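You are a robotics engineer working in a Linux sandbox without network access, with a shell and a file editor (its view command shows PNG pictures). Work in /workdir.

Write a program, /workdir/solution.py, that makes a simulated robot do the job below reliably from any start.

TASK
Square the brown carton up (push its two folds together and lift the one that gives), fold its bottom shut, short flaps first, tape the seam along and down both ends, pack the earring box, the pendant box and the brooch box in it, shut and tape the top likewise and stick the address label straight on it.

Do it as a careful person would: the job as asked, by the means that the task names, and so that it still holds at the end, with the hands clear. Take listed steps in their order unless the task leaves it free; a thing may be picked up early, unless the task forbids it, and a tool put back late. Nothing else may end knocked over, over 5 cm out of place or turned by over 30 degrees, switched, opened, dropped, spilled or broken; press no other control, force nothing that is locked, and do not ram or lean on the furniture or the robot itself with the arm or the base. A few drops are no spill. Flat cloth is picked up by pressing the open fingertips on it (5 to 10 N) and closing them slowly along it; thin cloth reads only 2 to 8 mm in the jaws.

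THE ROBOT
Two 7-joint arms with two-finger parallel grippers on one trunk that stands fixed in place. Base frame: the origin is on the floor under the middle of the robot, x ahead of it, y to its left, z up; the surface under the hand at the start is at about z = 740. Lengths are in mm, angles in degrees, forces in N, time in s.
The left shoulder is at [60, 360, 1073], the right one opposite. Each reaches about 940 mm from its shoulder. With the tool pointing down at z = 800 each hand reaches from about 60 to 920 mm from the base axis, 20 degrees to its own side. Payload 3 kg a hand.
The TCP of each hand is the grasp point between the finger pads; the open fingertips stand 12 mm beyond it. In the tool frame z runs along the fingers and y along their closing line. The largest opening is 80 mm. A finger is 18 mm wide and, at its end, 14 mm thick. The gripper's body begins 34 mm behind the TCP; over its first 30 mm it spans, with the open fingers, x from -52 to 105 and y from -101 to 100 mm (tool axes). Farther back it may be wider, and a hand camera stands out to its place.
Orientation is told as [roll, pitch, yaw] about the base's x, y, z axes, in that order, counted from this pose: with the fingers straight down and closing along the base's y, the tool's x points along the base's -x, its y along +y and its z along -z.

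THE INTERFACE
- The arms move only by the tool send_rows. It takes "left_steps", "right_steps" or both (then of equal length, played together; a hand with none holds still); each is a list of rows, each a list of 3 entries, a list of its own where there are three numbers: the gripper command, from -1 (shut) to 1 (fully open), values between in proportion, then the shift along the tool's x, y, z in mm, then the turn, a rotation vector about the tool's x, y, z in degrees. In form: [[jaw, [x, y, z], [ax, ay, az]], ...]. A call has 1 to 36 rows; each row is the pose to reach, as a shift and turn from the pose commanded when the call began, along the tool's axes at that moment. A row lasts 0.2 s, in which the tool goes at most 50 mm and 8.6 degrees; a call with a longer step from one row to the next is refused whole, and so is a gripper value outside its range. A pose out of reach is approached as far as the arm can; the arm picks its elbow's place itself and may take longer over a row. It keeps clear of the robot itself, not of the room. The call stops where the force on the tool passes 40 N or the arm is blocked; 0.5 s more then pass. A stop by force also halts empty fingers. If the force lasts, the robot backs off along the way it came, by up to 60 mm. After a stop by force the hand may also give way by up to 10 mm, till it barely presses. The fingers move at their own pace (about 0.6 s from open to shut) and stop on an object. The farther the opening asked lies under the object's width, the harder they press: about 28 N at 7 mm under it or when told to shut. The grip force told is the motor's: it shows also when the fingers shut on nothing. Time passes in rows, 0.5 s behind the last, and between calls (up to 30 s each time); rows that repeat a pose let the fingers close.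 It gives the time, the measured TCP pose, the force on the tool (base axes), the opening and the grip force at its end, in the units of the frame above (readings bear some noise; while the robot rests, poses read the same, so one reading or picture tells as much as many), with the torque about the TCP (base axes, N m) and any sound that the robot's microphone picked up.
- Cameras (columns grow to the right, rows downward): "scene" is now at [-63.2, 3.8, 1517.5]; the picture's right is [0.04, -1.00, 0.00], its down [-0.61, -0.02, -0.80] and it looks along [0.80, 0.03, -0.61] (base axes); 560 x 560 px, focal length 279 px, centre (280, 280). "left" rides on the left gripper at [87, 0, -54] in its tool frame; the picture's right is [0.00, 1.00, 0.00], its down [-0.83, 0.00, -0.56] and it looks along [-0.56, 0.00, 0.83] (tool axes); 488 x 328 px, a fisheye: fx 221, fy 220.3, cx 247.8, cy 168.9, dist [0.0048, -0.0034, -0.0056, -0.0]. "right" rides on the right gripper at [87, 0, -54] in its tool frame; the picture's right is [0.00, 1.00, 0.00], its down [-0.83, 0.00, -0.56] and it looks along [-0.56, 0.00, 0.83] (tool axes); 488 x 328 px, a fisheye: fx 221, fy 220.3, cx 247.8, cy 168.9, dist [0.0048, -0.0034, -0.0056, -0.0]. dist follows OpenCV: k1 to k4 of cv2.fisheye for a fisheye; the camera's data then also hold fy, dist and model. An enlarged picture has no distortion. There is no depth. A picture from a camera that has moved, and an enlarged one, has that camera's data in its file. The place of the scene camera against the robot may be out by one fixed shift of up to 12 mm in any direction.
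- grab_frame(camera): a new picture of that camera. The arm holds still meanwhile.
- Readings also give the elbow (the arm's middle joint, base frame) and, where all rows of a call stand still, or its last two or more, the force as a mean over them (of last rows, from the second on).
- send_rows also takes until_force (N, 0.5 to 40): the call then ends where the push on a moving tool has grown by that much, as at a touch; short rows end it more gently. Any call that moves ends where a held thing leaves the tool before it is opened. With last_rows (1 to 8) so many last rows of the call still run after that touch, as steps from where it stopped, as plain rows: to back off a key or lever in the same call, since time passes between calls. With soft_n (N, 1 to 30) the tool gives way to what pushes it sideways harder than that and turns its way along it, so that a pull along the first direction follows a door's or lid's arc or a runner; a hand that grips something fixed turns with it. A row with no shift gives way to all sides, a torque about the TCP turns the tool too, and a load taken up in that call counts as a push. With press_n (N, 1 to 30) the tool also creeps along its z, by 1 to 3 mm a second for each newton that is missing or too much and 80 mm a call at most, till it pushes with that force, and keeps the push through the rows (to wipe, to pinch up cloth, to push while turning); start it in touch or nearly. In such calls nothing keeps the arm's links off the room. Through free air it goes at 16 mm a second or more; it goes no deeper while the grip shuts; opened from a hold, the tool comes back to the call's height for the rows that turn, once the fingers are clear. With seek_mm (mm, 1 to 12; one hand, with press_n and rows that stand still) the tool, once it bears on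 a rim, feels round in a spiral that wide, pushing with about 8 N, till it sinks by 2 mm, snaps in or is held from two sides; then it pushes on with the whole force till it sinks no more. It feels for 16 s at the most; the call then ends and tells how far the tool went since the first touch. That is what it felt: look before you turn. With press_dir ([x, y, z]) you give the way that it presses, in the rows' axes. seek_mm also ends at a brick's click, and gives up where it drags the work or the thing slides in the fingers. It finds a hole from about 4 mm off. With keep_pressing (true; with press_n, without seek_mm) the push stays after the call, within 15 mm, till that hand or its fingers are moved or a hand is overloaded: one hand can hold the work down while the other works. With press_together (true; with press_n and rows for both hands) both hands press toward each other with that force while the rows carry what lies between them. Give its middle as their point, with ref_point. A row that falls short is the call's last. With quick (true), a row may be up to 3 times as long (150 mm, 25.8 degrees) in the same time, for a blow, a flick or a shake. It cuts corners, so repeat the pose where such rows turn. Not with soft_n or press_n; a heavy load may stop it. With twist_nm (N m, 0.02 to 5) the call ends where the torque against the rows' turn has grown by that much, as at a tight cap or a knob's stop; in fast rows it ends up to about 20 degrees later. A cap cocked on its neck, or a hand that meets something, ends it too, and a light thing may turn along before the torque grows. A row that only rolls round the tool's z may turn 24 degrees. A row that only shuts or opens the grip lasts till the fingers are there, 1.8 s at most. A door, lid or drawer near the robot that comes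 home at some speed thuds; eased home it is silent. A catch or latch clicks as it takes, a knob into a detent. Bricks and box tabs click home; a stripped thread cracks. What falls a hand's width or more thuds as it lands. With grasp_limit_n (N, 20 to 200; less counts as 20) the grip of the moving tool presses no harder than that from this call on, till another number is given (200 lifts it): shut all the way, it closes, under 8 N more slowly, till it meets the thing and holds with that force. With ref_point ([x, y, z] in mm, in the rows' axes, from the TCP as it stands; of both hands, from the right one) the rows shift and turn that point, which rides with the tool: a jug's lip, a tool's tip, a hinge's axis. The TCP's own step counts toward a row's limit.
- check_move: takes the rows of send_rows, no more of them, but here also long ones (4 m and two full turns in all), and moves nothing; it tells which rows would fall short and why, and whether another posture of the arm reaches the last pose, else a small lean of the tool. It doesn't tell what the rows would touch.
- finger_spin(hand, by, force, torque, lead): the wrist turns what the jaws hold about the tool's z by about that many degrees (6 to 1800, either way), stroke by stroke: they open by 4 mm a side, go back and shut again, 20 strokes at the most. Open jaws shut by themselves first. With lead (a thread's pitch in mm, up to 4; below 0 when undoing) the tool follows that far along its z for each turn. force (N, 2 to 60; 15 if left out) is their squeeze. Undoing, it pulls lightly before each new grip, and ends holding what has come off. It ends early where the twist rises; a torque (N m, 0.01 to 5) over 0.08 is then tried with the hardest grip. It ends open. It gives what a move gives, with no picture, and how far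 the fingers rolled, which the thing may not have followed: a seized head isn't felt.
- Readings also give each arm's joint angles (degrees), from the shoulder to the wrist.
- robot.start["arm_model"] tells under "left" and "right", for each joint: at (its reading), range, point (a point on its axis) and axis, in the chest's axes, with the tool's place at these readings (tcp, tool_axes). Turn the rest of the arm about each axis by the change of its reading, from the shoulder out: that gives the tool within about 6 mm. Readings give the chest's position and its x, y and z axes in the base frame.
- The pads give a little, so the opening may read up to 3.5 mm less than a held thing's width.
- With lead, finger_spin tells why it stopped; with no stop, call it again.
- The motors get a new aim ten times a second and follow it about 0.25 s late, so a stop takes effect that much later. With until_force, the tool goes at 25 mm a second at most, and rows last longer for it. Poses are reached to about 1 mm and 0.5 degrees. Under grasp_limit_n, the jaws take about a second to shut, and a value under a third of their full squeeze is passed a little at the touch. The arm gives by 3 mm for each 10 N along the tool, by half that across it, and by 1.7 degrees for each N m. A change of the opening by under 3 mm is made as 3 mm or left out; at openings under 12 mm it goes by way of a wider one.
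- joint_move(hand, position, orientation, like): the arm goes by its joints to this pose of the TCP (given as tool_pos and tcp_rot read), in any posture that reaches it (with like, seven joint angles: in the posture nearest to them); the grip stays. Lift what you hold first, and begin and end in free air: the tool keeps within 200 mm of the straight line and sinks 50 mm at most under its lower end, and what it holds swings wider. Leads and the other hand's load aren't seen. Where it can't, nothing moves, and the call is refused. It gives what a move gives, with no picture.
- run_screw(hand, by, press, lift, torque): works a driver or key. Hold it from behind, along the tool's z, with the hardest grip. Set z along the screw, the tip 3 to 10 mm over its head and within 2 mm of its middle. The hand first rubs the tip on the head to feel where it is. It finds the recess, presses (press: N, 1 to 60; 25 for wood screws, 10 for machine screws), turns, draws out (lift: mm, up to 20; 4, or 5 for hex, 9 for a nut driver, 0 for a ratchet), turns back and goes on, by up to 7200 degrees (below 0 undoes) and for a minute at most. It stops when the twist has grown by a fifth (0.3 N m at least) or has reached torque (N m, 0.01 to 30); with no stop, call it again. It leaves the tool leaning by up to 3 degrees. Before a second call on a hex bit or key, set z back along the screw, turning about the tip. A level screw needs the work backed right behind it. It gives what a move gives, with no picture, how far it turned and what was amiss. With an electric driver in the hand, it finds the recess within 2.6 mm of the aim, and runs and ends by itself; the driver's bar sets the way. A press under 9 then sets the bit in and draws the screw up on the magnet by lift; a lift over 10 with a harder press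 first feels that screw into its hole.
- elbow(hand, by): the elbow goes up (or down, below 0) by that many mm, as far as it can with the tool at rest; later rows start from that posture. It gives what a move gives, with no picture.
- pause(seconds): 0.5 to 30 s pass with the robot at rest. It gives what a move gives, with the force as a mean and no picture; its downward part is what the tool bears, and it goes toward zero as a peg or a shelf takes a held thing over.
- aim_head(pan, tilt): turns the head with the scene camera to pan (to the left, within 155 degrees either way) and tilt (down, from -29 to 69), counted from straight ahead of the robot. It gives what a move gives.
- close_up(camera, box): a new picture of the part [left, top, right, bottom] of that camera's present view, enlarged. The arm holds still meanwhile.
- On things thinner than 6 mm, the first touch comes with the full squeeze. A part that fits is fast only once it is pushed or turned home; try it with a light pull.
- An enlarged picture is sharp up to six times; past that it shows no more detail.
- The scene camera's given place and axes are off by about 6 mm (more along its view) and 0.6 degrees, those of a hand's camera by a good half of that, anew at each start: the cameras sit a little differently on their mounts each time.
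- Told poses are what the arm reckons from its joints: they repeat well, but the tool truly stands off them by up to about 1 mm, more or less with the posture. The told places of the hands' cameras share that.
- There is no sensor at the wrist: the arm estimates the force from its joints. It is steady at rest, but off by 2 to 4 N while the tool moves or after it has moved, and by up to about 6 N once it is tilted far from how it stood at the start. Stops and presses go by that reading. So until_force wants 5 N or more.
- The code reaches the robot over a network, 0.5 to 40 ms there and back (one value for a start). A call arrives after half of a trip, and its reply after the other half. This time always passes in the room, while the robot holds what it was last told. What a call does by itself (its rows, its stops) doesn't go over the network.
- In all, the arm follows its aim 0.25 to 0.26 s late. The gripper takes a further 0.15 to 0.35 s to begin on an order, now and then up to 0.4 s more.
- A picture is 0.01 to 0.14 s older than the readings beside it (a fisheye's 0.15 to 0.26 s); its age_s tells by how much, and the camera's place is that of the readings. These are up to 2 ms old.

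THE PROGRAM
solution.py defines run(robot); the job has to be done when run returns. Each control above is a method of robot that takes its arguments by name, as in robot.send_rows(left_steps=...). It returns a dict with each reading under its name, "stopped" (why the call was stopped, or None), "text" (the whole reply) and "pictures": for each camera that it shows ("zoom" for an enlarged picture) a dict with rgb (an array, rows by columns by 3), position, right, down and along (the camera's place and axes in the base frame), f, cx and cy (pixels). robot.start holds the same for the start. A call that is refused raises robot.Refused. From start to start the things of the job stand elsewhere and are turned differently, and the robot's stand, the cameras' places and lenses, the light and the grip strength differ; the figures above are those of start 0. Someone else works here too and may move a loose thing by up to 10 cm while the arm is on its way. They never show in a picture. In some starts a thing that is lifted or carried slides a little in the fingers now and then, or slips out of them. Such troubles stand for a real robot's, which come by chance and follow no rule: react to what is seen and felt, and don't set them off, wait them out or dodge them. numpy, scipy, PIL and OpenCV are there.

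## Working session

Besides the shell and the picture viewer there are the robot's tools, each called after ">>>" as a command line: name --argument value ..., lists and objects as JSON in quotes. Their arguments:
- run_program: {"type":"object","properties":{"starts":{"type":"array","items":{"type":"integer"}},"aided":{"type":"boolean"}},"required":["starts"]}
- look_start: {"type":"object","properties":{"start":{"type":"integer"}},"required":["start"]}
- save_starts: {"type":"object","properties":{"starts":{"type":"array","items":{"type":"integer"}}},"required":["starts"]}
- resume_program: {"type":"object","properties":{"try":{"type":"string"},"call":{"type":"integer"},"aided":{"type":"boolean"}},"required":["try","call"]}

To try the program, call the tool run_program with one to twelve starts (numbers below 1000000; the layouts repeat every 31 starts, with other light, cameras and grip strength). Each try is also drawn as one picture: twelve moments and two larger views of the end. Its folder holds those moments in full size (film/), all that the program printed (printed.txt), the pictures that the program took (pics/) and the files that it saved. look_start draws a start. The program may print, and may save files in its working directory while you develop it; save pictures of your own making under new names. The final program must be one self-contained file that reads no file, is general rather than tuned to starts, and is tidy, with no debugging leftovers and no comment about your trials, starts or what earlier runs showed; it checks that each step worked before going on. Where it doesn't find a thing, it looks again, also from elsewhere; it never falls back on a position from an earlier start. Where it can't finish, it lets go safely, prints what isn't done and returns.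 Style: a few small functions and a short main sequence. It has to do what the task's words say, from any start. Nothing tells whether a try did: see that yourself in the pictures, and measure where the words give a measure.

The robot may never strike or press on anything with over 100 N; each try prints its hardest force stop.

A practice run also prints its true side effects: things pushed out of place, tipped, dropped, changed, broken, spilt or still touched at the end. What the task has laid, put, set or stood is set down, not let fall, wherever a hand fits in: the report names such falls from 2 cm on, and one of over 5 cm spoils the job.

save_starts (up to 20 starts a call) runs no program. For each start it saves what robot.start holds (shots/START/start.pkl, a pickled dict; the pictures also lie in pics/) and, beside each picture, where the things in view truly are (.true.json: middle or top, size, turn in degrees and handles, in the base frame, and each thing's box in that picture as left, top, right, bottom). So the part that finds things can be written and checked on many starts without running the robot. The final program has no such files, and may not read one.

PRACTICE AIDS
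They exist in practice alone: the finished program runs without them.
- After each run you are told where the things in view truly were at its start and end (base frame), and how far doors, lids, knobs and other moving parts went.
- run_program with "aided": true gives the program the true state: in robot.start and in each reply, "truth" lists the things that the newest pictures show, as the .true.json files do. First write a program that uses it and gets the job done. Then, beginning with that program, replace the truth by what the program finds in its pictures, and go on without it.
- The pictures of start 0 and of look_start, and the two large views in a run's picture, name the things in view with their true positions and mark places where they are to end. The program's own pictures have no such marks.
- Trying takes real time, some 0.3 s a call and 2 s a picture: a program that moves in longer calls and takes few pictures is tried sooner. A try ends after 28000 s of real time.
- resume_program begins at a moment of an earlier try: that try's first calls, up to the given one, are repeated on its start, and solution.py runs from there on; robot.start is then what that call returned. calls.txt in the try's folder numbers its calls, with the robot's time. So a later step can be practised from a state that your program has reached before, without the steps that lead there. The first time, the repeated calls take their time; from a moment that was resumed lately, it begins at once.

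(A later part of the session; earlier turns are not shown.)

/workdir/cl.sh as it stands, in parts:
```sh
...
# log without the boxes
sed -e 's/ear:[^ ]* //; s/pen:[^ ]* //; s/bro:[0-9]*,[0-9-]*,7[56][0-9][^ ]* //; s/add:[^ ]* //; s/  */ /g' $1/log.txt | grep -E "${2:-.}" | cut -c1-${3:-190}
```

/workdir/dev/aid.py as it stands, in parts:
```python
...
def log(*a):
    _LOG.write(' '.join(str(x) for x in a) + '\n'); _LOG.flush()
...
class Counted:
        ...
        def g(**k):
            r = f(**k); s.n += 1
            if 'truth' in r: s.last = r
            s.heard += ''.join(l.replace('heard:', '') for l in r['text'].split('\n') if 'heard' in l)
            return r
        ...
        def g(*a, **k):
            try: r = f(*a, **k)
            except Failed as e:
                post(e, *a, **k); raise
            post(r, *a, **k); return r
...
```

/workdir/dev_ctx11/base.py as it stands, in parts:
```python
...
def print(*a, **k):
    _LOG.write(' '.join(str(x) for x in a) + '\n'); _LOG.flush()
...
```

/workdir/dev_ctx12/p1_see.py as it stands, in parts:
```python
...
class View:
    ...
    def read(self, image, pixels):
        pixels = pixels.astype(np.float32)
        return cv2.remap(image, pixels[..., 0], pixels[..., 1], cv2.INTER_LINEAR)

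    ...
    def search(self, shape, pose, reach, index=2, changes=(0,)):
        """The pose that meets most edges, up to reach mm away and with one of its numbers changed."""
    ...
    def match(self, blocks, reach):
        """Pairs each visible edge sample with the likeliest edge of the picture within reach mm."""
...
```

```bash
cd /workdir; python3 brief.py runs/084_* 2>&1 | grep -v "^#[0-9]* [a-z_]* #\|plan \|table Table\|calibrated\|taped True\|address label NONE\|^$" | cut -c1-250 | head -120
```

```text
##### runs/084_start171
#0 look_round 01:41:11
#30 bring_near
#222 open_up
 see #262 s standing [648 -176 -90 -1 -2 -1 0] 0.76,0.86,0.86 err [1.4 -1.6 0.1]
#262 shut_short_flaps
 see #270 s standing [648 -177 -90 1 87 -2 90] 0.79,0.78,0.65 err [1.2 -0.5 0. ]
#270 turn_seam_ahead
 see #278 s standing [635 -176 -5 -2 89 -1 88] 0.70,0.81,0.81 err [-1.6 -0.2 0.2]
#278 shut_long_flaps
 see #285 s standing [636 -173 -5 44 90 44 90] 0.86,0.86,0.86 err [-1.4 -0.4 0. ]
#285 tape
 taped False
 see #297 s standing [636 -173 -5 44 90 44 90] 0.86,0.86,0.86 err [-1.4 -0.4 0. ]
#315 tape_seam:21 HEARD snap
 see #328 s standing [636 -173 -5] 0.78,0.78,0.70 err [-3.6 0.3 -0.7]
#328 turn_upright
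 see #345 s standing [636 -173 -7 4 -2 2 3] 0.69,0.70,0.70 err [2.6 -1. 0.3]
#345 open_wide
 see #351 s standing [633 -189 -7 -47 -2 -47 3] 0.86,0.86,0.87 err [2.1 -0.1 -0.5]
#351 earring
 see #360 s standing [594 -91 -92 -48 -1 -48 3] 0.65,0.79,0.87 err [0.5 -2.5 -0.2]
 see #371 s standing [594 -91 -92 -48 -1 -50 3] 0.81,0.85,0.69 err [0.6 -2.4 -0.2]
 see #378 s standing [594 -91 -92 -48 -1 -48 2] 0.80,0.89,0.77 err [0.5 -2.6 -0.2]
#378 pendant
 see #389 s standing [594 -91 -92 -48 -1 -48 3] 0.81,0.86,0.69 err [0.5 -2.3 -0.2]
 see #396 s standing [594 -91 -92 -48 -1 -48 2] 0.79,0.89,0.77 err [0.5 -2.6 -0.2]
#396 brooch
 see #407 s standing [594 -91 -92 -48 0 -48 3] 0.84,0.86,0.77 err [0.4 -2.4 -0.3]
 see #415 s standing [594 -91 -92 -48 0 -50 3] 0.79,0.87,0.81 err [0.4 -2.6 -0.2]
#415 shut_short_flaps
 see #423 s standing [593 -90 -93 -48 88 -48 88] 0.97,0.97,0.97 err [-0.1 -3.5 0.3]
#423 turn_seam_ahead
 see #432 s standing [635 -178 -5 -46 87 -34 88] 0.81,0.79,0.79 err [-3.7 0.8 0.3]
#432 shut_long_flaps
 see #439 s standing [637 -177 -5 40 89 40 89] 0.87,0.87,0.87 err [-3.1 0.9 -0. ]
#439 tape
 taped False
 see #451 s standing [637 -177 -5 40 89 40 89] 0.87,0.87,0.87 err [-3.2 0.9 -0. ]
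#469 tape_seam:21 HEARD snap
 see #481 s standing [637 -177 -5] 0.73,0.80,0.80 err [-3.3 0.3 0. ]
#481 put_label_on
 see #498 s standing [637 -178 -5] 0.71,0.80,0.81 err [-3. -0.1 -0.7]
#499 press_label
 see #513 s standing [640 -176 -5] 0.71,0.77,0.77 err [-3.7 0.6 0. ]
#514 put_gun_back end 02:05:22 02:05:22
The carton is packed, taped and labelled.
##### runs/084_start172
#0 look_round 01:40:42
#30 bring_near
 see #31 s pendant box [611 255 17] err [4.4 1.8 -0.7]
 see #92 s earring box [693 311 0] err [5.6 0.3 -0.8]
 see #92 s pendant box [612 255 17] err [4.5 1.9 -0.7]
 see #118 s earring box [693 311 0] err [5.6 0.3 -1. ]
 see #118 s pendant box [612 255 17] err [4.5 1.9 -0.8]
 see #118 s brooch box [771 311 0] err [5.8 0.1 0.2]
#124 open_up
 see #125 s earring box [693 311 0] err [5.7 0.3 -0.9]
 see #125 s pendant box [612 255 17] err [4.5 1.9 -0.8]
 see #125 s brooch box [771 311 0] err [5.7 0.1 0.2]
 see #154 s earring box [693 311 0] err [5.7 0.3 -1. ]
 see #154 s pendant box [612 255 17] err [4.6 1.9 -0.7]
 see #154 s brooch box [771 311 0] err [5.7 0.1 0.2]
 see #163 s standing [651 -140 -91 -2 -2 0 1] 0.82,0.84,0.70 err [2.8 -1.2 -0.2]
#163 shut_short_flaps
 see #171 s standing [650 -138 -91 1 89 -1 88] 0.78,0.78,0.78 err [2.1 -0.3 -0.4]
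#171 turn_seam_ahead
 see #179 s standing [635 -139 -6 3 87 -1 89] 0.72,0.76,0.76 err [-2.1 1.4 -0.6]
#179 shut_long_flaps
 see #186 s standing [636 -138 -7 44 89 44 89] 0.85,0.85,0.85 err [-1. 1.4 -0.9]
#186 tape
 taped False
 see #198 s standing [636 -138 -7 45 89 44 89] 0.83,0.84,0.83 err [-1.1 1.4 -0.9]
#216 tape_seam:21 HEARD snap
 see #228 s standing [637 -136 -6] 0.68,0.78,0.73 err [-1.1 2.1 -0.3]
#228 turn_upright
 see #229 s earring box [693 311 90] err [5.6 0.3 -1. ]
 see #229 s pendant box [612 255 17] err [4.5 1.9 -0.7]
 see #229 s brooch box [771 311 0] err [5.7 0.1 0.2]
 see #245 s standing [639 -135 -8 3 -1 4 0] 0.59,0.70,0.68 err [3.7 1.4 0.1]
#245 open_wide
 see #251 s standing [637 -137 -9 -47 -2 -47 2] 0.83,0.83,0.84 err [2.8 0.9 -0.6]
#251 earring
 see #252 s earring box [693 311 90] err [5.7 0.3 -0.9]
 see #252 s pendant box [612 255 17] err [4.5 1.9 -0.7]
 see #252 s brooch box [771 311 0] err [5.7 0.1 0.2]
 see #260 s standing [595 -86 -92 -49 3 -50 2] 0.78,0.84,0.85 err [1.4 -1. -0.4]
 see #261 s earring box [693 311 0] err [5.6 0.3 -1. ]
 see #261 s pendant box [612 255 17] err [4.5 1.9 -0.7]
 see #261 s brooch box [771 311 0] err [5.7 0.1 0.2]
 see #271 s standing [595 -86 -92 -49 3 -50 2] 0.85,0.86,0.86 err [1.5 -0.8 -0.4]
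 see #278 s standing [595 -86 -92 -49 3 -49 2] 0.83,0.85,0.85 err [1.4 -1. -0.4]
#278 pendant
 see #279 s pendant box [611 255 17] err [4.4 1.8 -0.7]
 see #279 s brooch box [771 311 0] err [6.1 0.1 0.1]
 see #289 s standing [595 -86 -92 -49 3 -49 3] 0.78,0.84,0.82 err [1.3 -0.8 -0.4]
 see #296 s standing [595 -86 -92 -49 3 -49 2] 0.76,0.86,0.86 err [1.4 -0.9 -0.4]
#296 brooch
 see #297 s brooch box [771 311 0] err [6.1 0.1 0. ]
 see #307 s standing [595 -86 -92 -49 3 -49 2] 0.79,0.85,0.86 err [1.4 -0.8 -0.4]
 see #315 s standing [595 -86 -92 -49 3 -49 2] 0.78,0.86,0.86 err [1.3 -0.9 -0.4]
#315 shut_short_flaps
 see #323 s standing [595 -83 -93 -49 88 -49 88] 0.96,0.96,0.96 err [1.7 -1.2 -0.2]
#323 turn_seam_ahead
 see #332 s standing [635 -141 -6 -45 87 -37 88] 0.79,0.85,0.86 err [-1.2 2. -0.6]
#332 shut_long_flaps
 see #340 s standing [637 -133 -6 43 89 38 89] 0.82,0.82,0.76 err [-1.3 1.8 -0.8]
#340 tape
 taped False
 see #352 s standing [638 -133 -6 43 88 38 89] 0.83,0.84,0.84 err [-1.2 1.8 -0.8]
#370 tape_seam:21 HEARD snap
#374 put_down:2 lF[1 -2 -1]w80 rF[0 0 1]w0g24 Bt=90 Ft=90 Lt=90 Lw=88 Rt=90 bro:633,-212,792/175/90 ear:639,-130,759/-4/0 pen:639,-129,788/-5/0 bro:639,-130,818/-95/0 add:812,129,815/-77/0 red:789,-509,769/5/0 STOP stopped in row 12 (right hand): the
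TROUBLE a move was stopped: stopped in row 12 (right hand): the held thing left the tool; the commanded pose is now the measured one lF[1 -2 -1]w80 rF[0 0 1]w0g24 Bt=90 Ft=90 Lt=90 Lw=88 Rt=90 bro:633,-212,792/175/90 ear:639,-130,759/-4/0 pen:639,-12
 see #383 s standing [638 -134 -5 90 89 90 61] 0.54,0.55,0.55,0.53,0.72,0.61 err [-1.4 1.9 -0.4]
 see #386 s standing [638 -134 -5] 0.74,0.79,0.79 err [-1.4 1.9 -0.4]
#386 put_label_on
 see #403 s standing [638 -134 -5] 0.73,0.79,0.79 err [-1.5 1.7 -0.4]
#404 press_label
 see #418 s standing [640 -132 -5] 0.74,0.78,0.78 err [-1.7 2.4 -0.4]
#419 put_gun_back
```

```bash
cd /workdir && for d in runs/084_*; do echo "$d: $(grep -h -E 'lay_label|dab_label:4|== end' $d/log.txt | grep -o '[0-9][0-9]:[0-9][0-9]:[0-9][0-9]' | tr '\n' ' ')"; done
```

```text
runs/084_start171: 02:03:45 02:03:48 02:03:57 02:04:01 02:04:06 02:04:08 02:04:13 02:04:31 02:05:22 
runs/084_start172: 02:01:11 02:01:14 02:01:22 02:01:27 02:01:32 02:01:34 02:01:38 02:02:01 02:03:51 
runs/084_start173: 02:01:49 02:01:52 02:02:01 02:02:04 02:05:46 02:07:27 02:08:03 02:08:16 02:08:54 
runs/084_start174: 01:59:47 01:59:49 01:59:55 01:59:58 02:00:19 02:00:21 02:00:24 02:00:42 02:01:38 
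runs/084_start175: 02:02:43 02:02:45 02:02:52 02:02:56 02:06:01 02:07:57 02:08:35 02:08:48 02:09:27 
runs/084_start176: 02:03:15 02:03:18 02:03:27 02:03:31 02:03:35 02:03:37 02:03:40 02:04:02 02:04:57 
runs/084_start177: 02:02:13 02:02:16 02:02:23 02:02:26 02:02:32 02:02:34 02:02:37 02:02:53 02:03:50 
runs/084_start178: 02:05:21 02:05:24 02:05:30 02:05:35 02:05:38 02:05:40 02:05:42 02:05:55 02:06:54 
runs/084_start179: 02:02:39 02:02:41 02:02:48 02:02:50 02:02:55 02:02:57 02:03:00 02:03:19 02:04:21 
runs/084_start180: 02:07:11 02:07:13 02:07:18 02:07:22 02:07:34 02:07:36 02:07:38 02:07:51 02:08:31 
runs/084_start181: 02:02:23 02:02:26 02:02:33 02:02:57 02:03:26 02:03:28 02:03:31 02:03:50 02:04:48 
runs/084_start182: 02:01:13 02:01:16 02:01:25 02:01:28 02:01:34 02:01:35 02:01:38 02:01:59 02:02:49 
```

```bash
cd /workdir && cat > tr.py <<'EOF'
import sys,re
"""only troubles, stops, forces over 31 N and odd sounds"""
for d in sys.argv[1:]:
    out=[]; step=''
    for l in open(d+'/log.txt'):
        l=re.sub(r'  +',' ',l.rstrip()).replace('[ ','[')
        if l.startswith('=='): step=re.sub(r"[(',]",'',l.split()[2]); continue
        if l.startswith('TROUBLE'): out.append(' %s TROUBLE %s'%(step,l[8:l.find(' lF')][:110])); continue
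        if l.startswith('#'):
            F=[abs(int(x)) for g in re.findall(r'F\[(.*?)\]',l) for x in g.split()]
            snd=l[l.find('HEARD'):].split('STOP')[0] if 'HEARD' in l else ''
            odd=re.search('thud|crack|click',snd) or ('snap' in snd and 'tape_seam:21' not in l)
            if max(F)>31 or 'STOP' in l or odd:
                out.append(' %s %s %s %s'%(step,re.match(r'.*?rF\[.*?\]\S*',l)[0],snd,l[l.find('STOP'):][:100] if 'STOP' in l else ''))
        elif 'NONE' in l and 'address label' not in l: out.append(' %s %s'%(step,l[:100]))
    print(d[5:],open(d+'/printed.txt').read().strip()[-200:]); [print(o) for o in out]
EOF
python3 tr.py runs/084_*
```

```text
084_start171 The carton is packed, taped and labelled.
084_start172 The carton is packed, taped and labelled.
 tape #374 put_down:2 lF[1 -2 -1]w80 rF[0 0 1]w0g24  STOP stopped in row 12 (right hand): the held thing left the tool; the commanded pose is now the mea
 tape TROUBLE a move was stopped: stopped in row 12 (right hand): the held thing left the tool; the commanded pose is now th
 put_gun_back #430 lay_gun_down:1 lF[0 -1 0]w80 rF[0 -1 0]w0g24  STOP stopped in row 4 (right hand): the held thing left the tool; the commanded pose is now the meas
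 put_gun_back TROUBLE a move was stopped: stopped in row 4 (right hand): the held thing left the tool; the commanded pose is now the
084_start173 The carton is packed, taped and labelled.
084_start174 The carton is packed, taped and labelled.
084_start175 The carton is packed, taped and labelled.
 square_up #147 break_creases:21 lF[-2 0 2]w80 rF[0 2 4]w33  STOP stopped in row 21 (left hand): the force on the tool passed its limit at 40 N (the readings are
 square_up TROUBLE a move was stopped: stopped in row 21 (left hand): the force on the tool passed its limit at 40 N (the reading
084_start176 The carton is packed, taped and labelled.
 pendant  see #252 pendant box NONE 0.29 the pendant box is no longer where it was
 pendant TROUBLE the pendant box is no longer where it was
 tape TROUBLE no tape is heard to come off the roll
 tape #346 put_down:3 lF[1 0 2]w43 rF[0 0 -1]w22g31  STOP stopped in row 4 (right hand): the force on the tool changed by as much as was asked; the comma
084_start177 The carton is packed, taped and labelled.
084_start178 The carton is packed, taped and labelled.
 bring_near #174 put_down:2 lF[2 -3 2]w42g0 rF[0 -2 1]w80 HEARD thud  STOP stopped in row 7 (left hand): the held thing left the tool; the commanded pose is now the measu
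 bring_near TROUBLE a move was stopped: stopped in row 7 (left hand): the held thing left the tool; the commanded pose is now the 
 shut_long_flaps TROUBLE the long flaps spring back
084_start179 The carton is packed, taped and labelled.
 tape #203 put_down:2 lF[-1 -1 -1]w80 rF[0 0 0]w0g26  STOP stopped in row 11 (right hand): the held thing left the tool; the commanded pose is now the mea
 tape TROUBLE a move was stopped: stopped in row 11 (right hand): the held thing left the tool; the commanded pose is now th
 pendant #275 pack:8 lF[-1 -2 2]w48g0 rF[-1 -1 -1]w78  STOP stopped in row 5 (left hand): the held thing left the tool; the commanded pose is now the measu
 pendant TROUBLE a move was stopped: stopped in row 5 (left hand): the held thing left the tool; the commanded pose is now the 
 brooch #310 pack:8 lF[0 -2 -1]w43g0 rF[0 1 0]w78 HEARD thud  STOP stopped in row 8 (left hand): the held thing left the tool; the commanded pose is now the measu
 brooch TROUBLE a move was stopped: stopped in row 8 (left hand): the held thing left the tool; the commanded pose is now the 
084_start180 The carton is packed, taped and labelled.
 bring_near #279 pull_box:6 lF[0 1 1]w80 rF[1 -3 7]w0  STOP right hand out of reach, approached as far as the arm can: row 9 (row 9: the arm is stretched; 
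 bring_near TROUBLE a move was stopped: right hand out of reach, approached as far as the arm can: row 9 (row 9: the arm is stretc
 bring_near #299 put_down:2 lF[0 0 1]w43g0 rF[0 0 0]w80  STOP stopped in row 6 (left hand): the held thing left the tool; the commanded pose is now the measu
 bring_near TROUBLE a move was stopped: stopped in row 6 (left hand): the held thing left the tool; the commanded pose is now the 
 open_up #333 raise_fold:15 lF[-2 2 2]w80 rF[1 -3 1]w79  STOP stopped in row 24 (right hand): the force on the tool passed its limit at 40 N (the readings ar
 open_up TROUBLE a move was stopped: stopped in row 24 (right hand): the force on the tool passed its limit at 40 N (the readin
 square_up #356 break_creases:22 lF[-2 4 2]w80 rF[1 -2 1]w36  STOP stopped in row 4 (left hand): the force on the tool passed its limit at 40 N (the readings are 
 square_up TROUBLE a move was stopped: stopped in row 4 (left hand): the force on the tool passed its limit at 40 N (the readings
 pendant #518 pack:8 lF[-1 2 0]w48g0 rF[2 -2 1]w80  STOP stopped in row 4 (left hand): the held thing left the tool; the commanded pose is now the measu
 pendant TROUBLE a move was stopped: stopped in row 4 (left hand): the held thing left the tool; the commanded pose is now the 
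084_start181 The carton is packed, taped and labelled.
 open_wide #260 spread_long_flaps:9 lF[-1 -2 2]w58 rF[0 3 3]w57  STOP stopped in row 11 (right hand): the force on the tool passed its limit at 40 N (the readings ar
 open_wide TROUBLE a move was stopped: stopped in row 11 (right hand): the force on the tool passed its limit at 40 N (the readin
084_start182 The carton is packed, taped and labelled.
```

```bash
cd /workdir && cat dev/t17.py; python3 dev/t17.py runs/084_*
```

```text
exec(open('/workdir/dev/vt.py').read())
"""near end wall, rectified: after 1st tape, after flip, at the end"""
ims=[]
for d in sys.argv[1:]:
    V=load(d); S=[(v,t) for v in V for t in v['told'] if t[0]=='standing' and v['camera']=='scene']
    shut=[(v,t) for v,t in S if len(t[1])==3]
    up=[(v,t) for v,t in S if t[3]==RIM_UPRIGHT]
    for v,t in shut[:1]+up[:1]+(shut[-1:] if len(shut)>1 else []):
        c=place(*t[1][:3],t[3]); O,X,Y=c
        a,b=np.meshgrid(np.arange(90,-90,-.75),np.arange(-20,125,.75))
        im=v['view'].colours(O-X*113.5+a[...,None]*Y-b[...,None]*UP+UP*3.5).astype(np.uint8).copy()
        for z in (0,50,100): cv2.line(im,(0,int((z+20)/.75)),(12,int((z+20)/.75)),(0,255,0))
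        cv2.putText(im,d.split('start')[1],(15,15),0,.5,(255,255,255))
        ims.append(im)
sheet(ims,6,195)
```

View /workdir/m.png

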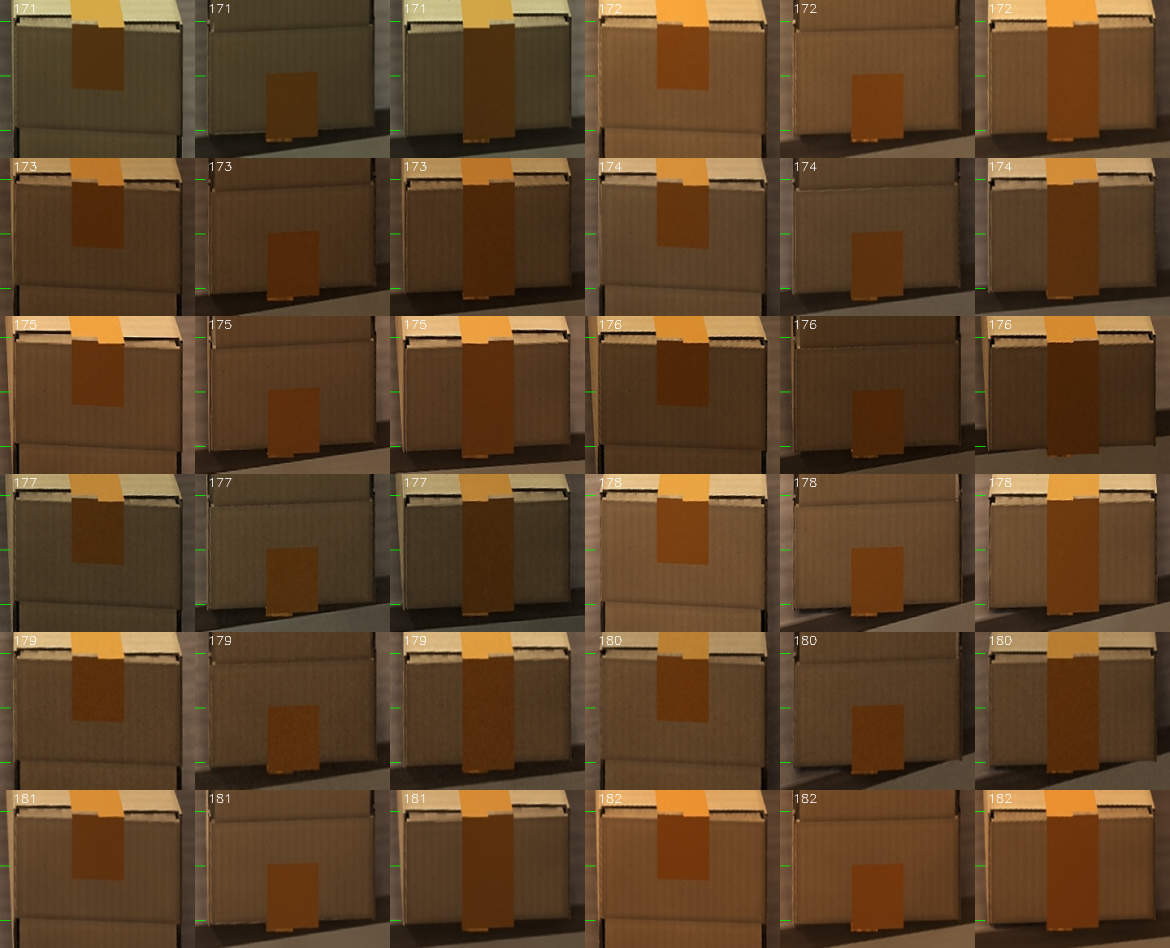

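```bash
cd /workdir && c() { cut -c1-330; }; echo 176; grep -B12 -A22 "TROUBLE no tape" runs/084_start176/log.txt | sed 's/ ear:.*bro:[^ ]*//; s/add:[^ ]*//' | c | grep -v "see #"; echo 178; grep -B12 -A12 "TROUBLE the long" runs/084_start178/log.txt | sed 's/ ear:.*bro:[^ ]*//; s/add:[^ ]*//' | c
```

```text
176
#330 take:2 lF[1 0 0]w78 rF[0 0 1]w45 Ft=39 Lt=87 Lw=88 bro:632,-248,792/176/90  red:822,-582,769/10/0   
#331 take:3 lF[1 0 1]w78 rF[1 1 0]w45 Ft=39 Lt=87 Lw=88 bro:632,-248,792/176/90  red:824,-582,769/10/0   
#332 grip:5 lF[1 0 1]w78 rF[1 1 1]w22 Ft=39 Lt=87 Lw=88 bro:632,-248,792/176/90  red:824,-583,769/10/0   
#333 take:6 lF[1 0 1]w78 rF[3 2 0]w22g30 Ft=39 Lt=87 Lw=88 bro:632,-248,792/176/90  red:826,-582,769/9/0   
#335 hold_long_flaps:7 lF[0 -1 0]w78 rF[3 3 2]w22g30 Bt=38 Ft=39 Lt=87 Rt=88 bro:632,-248,792/176/90  red:825,-583,769/9/0   
#336 hold_long_flaps:8 lF[-1 0 14]w31 rF[1 2 2]w22g31 Bt=90 Ft=90 Lt=90 Rt=90 bro:631,-248,792/176/90  red:825,-582,769/9/0   
#337 bring_gun:7 lF[-1 0 14]w31 rF[2 1 -4]w22g31 Bt=90 Ft=90 Lt=90 Rt=90 bro:631,-248,792/176/90  red:814,-273,928/-66/81   
#338 bring_gun:8 lF[-1 0 14]w31 rF[3 1 -6]w22g31 Bt=90 Ft=90 Lt=90 Rt=90 bro:631,-248,792/176/90  red:826,-169,942/142/91   
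#339 tape_seam:6 lF[-2 0 15]w31 rF[9 1 -5]w22g31 Bt=90 Ft=90 Lt=90 Lw=88 Rt=90 bro:631,-248,792/176/90  red:808,-168,945/23/91   
#340 tape_seam:7 lF[-2 1 15]w31 rF[10 -1 -4]w23g31 Bt=90 Ft=90 Lt=90 Rt=90 bro:631,-248,792/176/90  red:801,-168,988/1/90   
TROUBLE no tape is heard to come off the roll lF[-2 1 15]w31 rF[10 -1 -4]w23g31 Bt=90 Ft=90 Lt=90 Rt=90 bro:631,-248,792/176/90  red:801,-168,988/1/90
#342 grip:5 lF[1 -1 7]w43 rF[7 1 -3]w23g31 Bt=85 Ft=84 Lt=89 Rt=89 bro:629,-248,792/176/90  red:800,-167,987/3/90   
#343 let_go:6 lF[0 1 1]w43 rF[5 1 -4]w22g31 Bt=52 Ft=52 Lt=88 Lw=88 Rt=88 bro:614,-247,792/176/90  red:796,-167,984/169/90   
#344 let_go:6 lF[0 1 2]w43 rF[5 2 -4]w22g31 Bt=53 Ft=52 Lt=88 Lw=88 Rt=88 bro:614,-247,792/176/90  red:792,-216,990/-114/87   
#345 put_down:2 lF[0 0 2]w43 rF[1 1 -2]w22g31 Bt=53 Ft=52 Lt=88 Rt=88 bro:614,-247,792/176/90  red:835,-581,779/9/3   
#346 put_down:3 lF[1 0 2]w43 rF[0 0 -1]w22g31 Bt=53 Ft=52 Lt=88 Rt=88 bro:614,-247,792/176/90  red:834,-581,771/9/3   STOP stopped in row 4 (right hand): the force on the tool changed by as much as was asked; the commanded pose now lies on the row's line, as far along as the tool got
#347 grip:5 lF[1 0 2]w43 rF[0 -1 1]w44 Bt=53 Ft=52 Lt=88 Rt=88 bro:614,-247,792/176/90  red:833,-581,769/9/0   
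#348 put_down:5 lF[1 1 2]w43 rF[1 1 0]w44 Bt=53 Ft=52 Lt=88 Rt=88 bro:614,-247,792/176/90  red:833,-581,769/9/0   
#349 park:3 lF[2 -2 3]w78 rF[2 1 -1]w78 Bt=51 Ft=51 Lt=88 Rt=88 bro:614,-247,792/176/90    
#351 park:3 lF[2 -1 2]w78 rF[1 1 -3]w78 Bt=51 Ft=51 Lt=88 Rt=88 bro:614,-247,792/176/90    
   taped False
#354 gun:3 lF[1 0 2]w78 rF[0 1 0]w52 Ft=51 Lt=88 Lw=88 Rt=88 bro:614,-247,792/176/90  red:833,-581,769/9/0   
#357 gun:6 lF[0 -1 0]w78 rF[0 0 0]w52 Ft=51 Lt=88 bro:614,-247,792/176/90  red:833,-581,769/9/0   
#360 take:2 lF[1 -1 0]w78 rF[0 0 0]w45 Ft=51 Lt=88 Lw=88 bro:614,-247,792/176/90  red:833,-581,769/9/0   
#361 take:3 lF[0 -1 0]w78 rF[-1 0 0]w45 Ft=51 Lt=88 Lw=88 bro:614,-247,792/176/90  red:834,-581,769/9/0   
#362 grip:5 lF[1 -1 0]w78 rF[-1 1 0]w22 Ft=51 Lt=88 Lw=88 bro:614,-247,792/176/90  red:835,-582,769/9/0   
#363 take:6 lF[0 -1 0]w78 rF[1 0 -5]w22g31 Ft=51 Lt=88 Lw=88 bro:614,-247,792/176/90  red:835,-582,784/9/0   
#365 hold_long_flaps:7 lF[0 -1 1]w78 rF[0 2 -4]w22g31 Bt=51 Ft=51 Lt=88 Rt=88 bro:614,-247,792/176/90  red:835,-582,784/9/0   
#366 hold_long_flaps:8 lF[-1 1 13]w30 rF[1 1 -2]w22g31 Bt=90 Ft=90 Lt=90 Rt=90 bro:614,-246,792/175/90  red:834,-581,783/9/0   
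178
#439 grip:5 lF[0 0 3]w72 rF[-1 1 0]w79 Bt=-35 Lt=88 Lw=87 Rt=84 bro:668,-213,792/167/90    
#440 swivel:17 lF[0 -1 2]w72 rF[0 2 0]w79 Bt=-35 Ft=-46 Lt=88 Lw=87 Rt=84 bro:668,-213,792/167/90    
#441 park:3 lF[1 -1 0]w78 rF[0 -2 -2]w79 Ft=-46 Rt=84 bro:668,-213,792/167/90    
   see #443 s standing [ 682 -136  -13  -47   89  -33   85] 0.82,0.82,0.82 err [-3.   2.4 -0.1]
== #443 shut_long_flaps t=908 02:00:29
#444 fold_long_flaps:7 lF[1 0 6]w69 rF[0 1 0]w70 Bt=-35 Ft=-46 Lt=88 Lw=87 Rt=84 bro:668,-213,792/167/90    
#445 fold_long_flaps:8 lF[1 0 4]w69 rF[-3 1 -1]w70 Bt=-35 Ft=-46 Lt=88 Lw=87 Rt=84 bro:668,-213,792/167/90    
#446 fold_long_flaps:9 lF[4 5 12]w70 rF[-3 -11 11]w71 Bt=84 Ft=86 Lt=89 Lw=88 Rt=89 bro:669,-221,792/168/90    
#448 fold_long_flaps:10 lF[2 0 3]w69 rF[-2 1 -2]w70 Bt=35 Ft=39 Lt=88 Lw=88 Rt=87 bro:667,-217,792/168/90    
#449 fold_long_flaps:11 lF[1 -1 3]w69 rF[-3 3 -2]w70 Bt=35 Ft=38 Lt=88 Lw=88 Rt=87 bro:667,-217,792/168/90    
#450 park:3 lF[1 -1 0]w80 rF[0 1 -3]w79 Ft=38 Rt=87 bro:667,-217,792/168/90    
   see #451 s standing [ 682 -140  -12   38   89   33   89] 0.76,0.78,0.78 err [-1.   1.6 -0.5]
TROUBLE the long flaps spring back lF[1 -1 0]w80 rF[0 1 -3]w79 Ft=38 Rt=87 bro:667,-217,792/168/90 
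#453 grip:5 lF[1 -1 0]w80 rF[0 1 -2]w79 Ft=38 Rt=87 bro:667,-217,792/168/90    
#454 let_go:6 lF[0 -1 0]w80 rF[0 1 -2]w79 Ft=38 Rt=87 bro:667,-217,792/168/90    
#455 grip:5 lF[0 -1 0]w80 rF[0 1 -2]w79 Ft=38 Rt=87 bro:667,-217,792/168/90    
#456 let_go:6 lF[0 -1 0]w80 rF[-1 1 -2]w79 Ft=38 bro:667,-217,792/168/90    
#457 park:3 lF[1 -1 1]w80 rF[2 1 2]w79 Ft=38 Rt=87 bro:667,-217,792/168/90    
#458 park:3 lF[1 -1 1]w80 rF[2 0 2]w79 Ft=38 Rt=87 bro:667,-217,792/168/90    
   see #459 s standing [ 682 -140  -12   38   89   33   89] 0.79,0.79,0.79 err [-1.   1.8 -0.4]
#460 fold_long_flaps:7 lF[2 0 4]w70 rF[-1 3 -1]w70 Bt=35 Ft=38 Lt=88 Lw=88 Rt=87 bro:667,-217,792/168/90    
#461 fold_long_flaps:8 lF[1 0 5]w70 rF[-2 0 0]w70 Bt=35 Ft=38 Lt=88 Lw=88 Rt=87 bro:667,-217,792/168/90    
#462 fold_long_flaps:9 lF[1 1 10]w70 rF[1 -2 8]w70 Bt=89 Ft=90 Lt=90 Lw=88 Rt=90 bro:667,-217,792/168/90    
#463 fold_long_flaps:10 lF[1 -1 3]w70 rF[0 1 -2]w70 Bt=40 Ft=42 Lt=88 Lw=88 Rt=87 bro:667,-217,792/168/90    
#464 fold_long_flaps:11 lF[2 -1 4]w70 rF[0 1 -2]w70 Bt=40 Ft=42 Lt=88 Lw=88 Rt=87 bro:667,-217,792/168/90    
```

```bash
cd /workdir && grep -h "held thing left" runs/06[01]_*/log.txt runs/07[29]_*/log.txt runs/08[34]_*/log.txt | grep "^#" | sed -E 's/^#[0-9]+ ([a-z_]+:[0-9]+).*stopped in row ([0-9]+) \((left|right).*/\1 \3 row \2/' | sort | awk '{k=$1" "$2; a[k]=a[k]" "$4; n[k]++} END {for (k in a) print k, n[k], ":", a[k]}' | sort; ls -d runs/06[01]_* runs/07[29]_* runs/08[34]_* | wc -l
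```

```text
hold_gun_aside:1 right 1 :  8
lay_gun_down:1 right 1 :  4
lower_in:7 left 2 :  14 8
pack:8 left 7 :  4 5 5 6 6 8 8
put_down:2 left 5 :  23 5 5 6 7
put_down:2 right 5 :  11 12 4 6 9
take:6 left 1 :  2
tape:9 right 1 :  4
tape_seam:6 right 3 :  20 28 32
72
```

View /workdir/runs/084_start176/film.png

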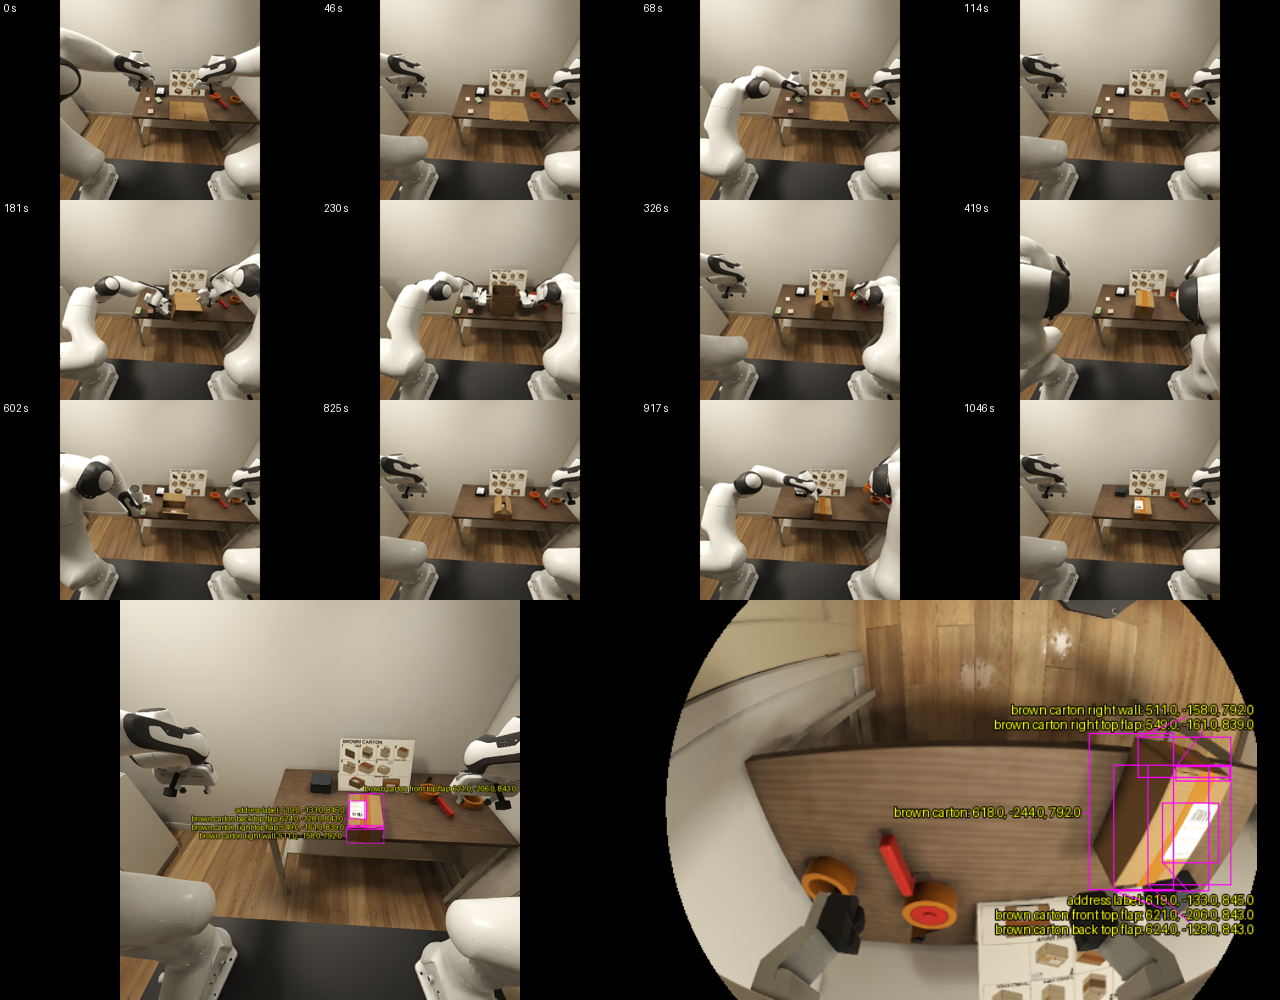

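```bash
cd /workdir && mkdir -p dev_ctx13 && cp dev/p*.py dev/aid.py dev_ctx13/ && ./final.sh && awk 'length>120 {print FILENAME": "FNR": "length": "$0}' dev/p*.py; python3 - <<'EOF'
import ast,re
src=open('/workdir/solution.py').read()
t=ast.parse(src)
names=set()
for n in ast.walk(t):
    if isinstance(n,(ast.FunctionDef,ast.ClassDef)): names.add(n.name)
    if isinstance(n,(ast.Import,ast.ImportFrom)): names|={a.asname or a.name for a in n.names}
for n in t.body:
    if isinstance(n,ast.Assign):
        for x in ast.walk(n.targets[0]):
            if isinstance(x,ast.Name): names.add(x.id)
print([n for n in names if len(re.findall(r'\b'+n+r'\b',src))<2])
# longest functions
L=sorted(((n.end_lineno-n.lineno+1,n.name) for n in ast.walk(t) if isinstance(n,ast.FunctionDef)),reverse=True)[:12]; print(L)
EOF
python3 -m pyflakes solution.py 2>&1 | head; head -5 solution.py; wc solution.py
```

```text
dev/p2_do.py: 254: 127:     arms.move({RIGHT: [low(160, -385, -45, 22), low(120, -370, -60, 55), low(150, -260, -80, 68), low(145, -130, -90, 80, 5)]})
dev/p2_do.py: 288: 124:     arms.move({RIGHT: [gun(-112, 10, 45), gun(-120, 9, 55), gun(-127, 3, 62), gun(-129, -5, 66), gun(-127, -11, 72)]}, 4, 3)
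dev/p2_do.py: 333: 122:     arms.move({LEFT: shifted(arms.aim[LEFT], UP * 50 + Y * 30), RIGHT: [pressing(70, -45, 16), pressing(42, 33, 16)]}, 30)
dev/p3_box.py: 82: 121:                           region(0, x + 60, y, y + 250), region(0, self.packing.O[0] + 145, y, self.packing.O[1] + 145)])
dev/p3_box.py: 101: 123:                 if gap(np.vstack(shapes), obstacles) > 6 and self.arms.reaches(grip.hand, [shifted(pose, UP * 100), pose]):
dev/p3_box.py: 139: 124:         taken = np.vstack([self.obstacles(name, boxes), self.zone, region(0, 1200, left, 900), region(0, front, -600, 900)])
dev/p3_box.py: 163: 122:         """Each way to press on one of the named boxes and slide it that leaves at most so many faults, the best first."""
dev/p3_box.py: 174: 122:                         found.append((faults, Move(pull_box, name, grip, path[-1]), [shifted(hands[0], UP * 80), *hands]))
dev/p4_job.py: 65: 123:                 if np.hypot(*off[:2]) > 4 or abs(wrap(off[2], 90)) > 5:     # less is noise, which must not change the plan
dev/p4_job.py: 134: 121:         take(self.arms, RIGHT, on_gun(gun), 0, 22, -gun.X * 10)     # one finger ends against the roll and braces the gun
['EX']
[(33, 'break_creases'), (26, 'refine'), (24, 'tape_seam'), (21, 'run'), (20, 'gun_below'), (19, 'calibrate'), (18, 'swivel'), (18, 'raise_fold'), (18, 'lay_label'), (18, 'attempt'), (17, 'search'), (17, 'match')]
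python3.13: No module named pyflakes
import re
from collections import namedtuple
from contextlib import suppress
from functools import partial
from itertools import islice, permutations, product
 1482  9238 72463 solution.py
```

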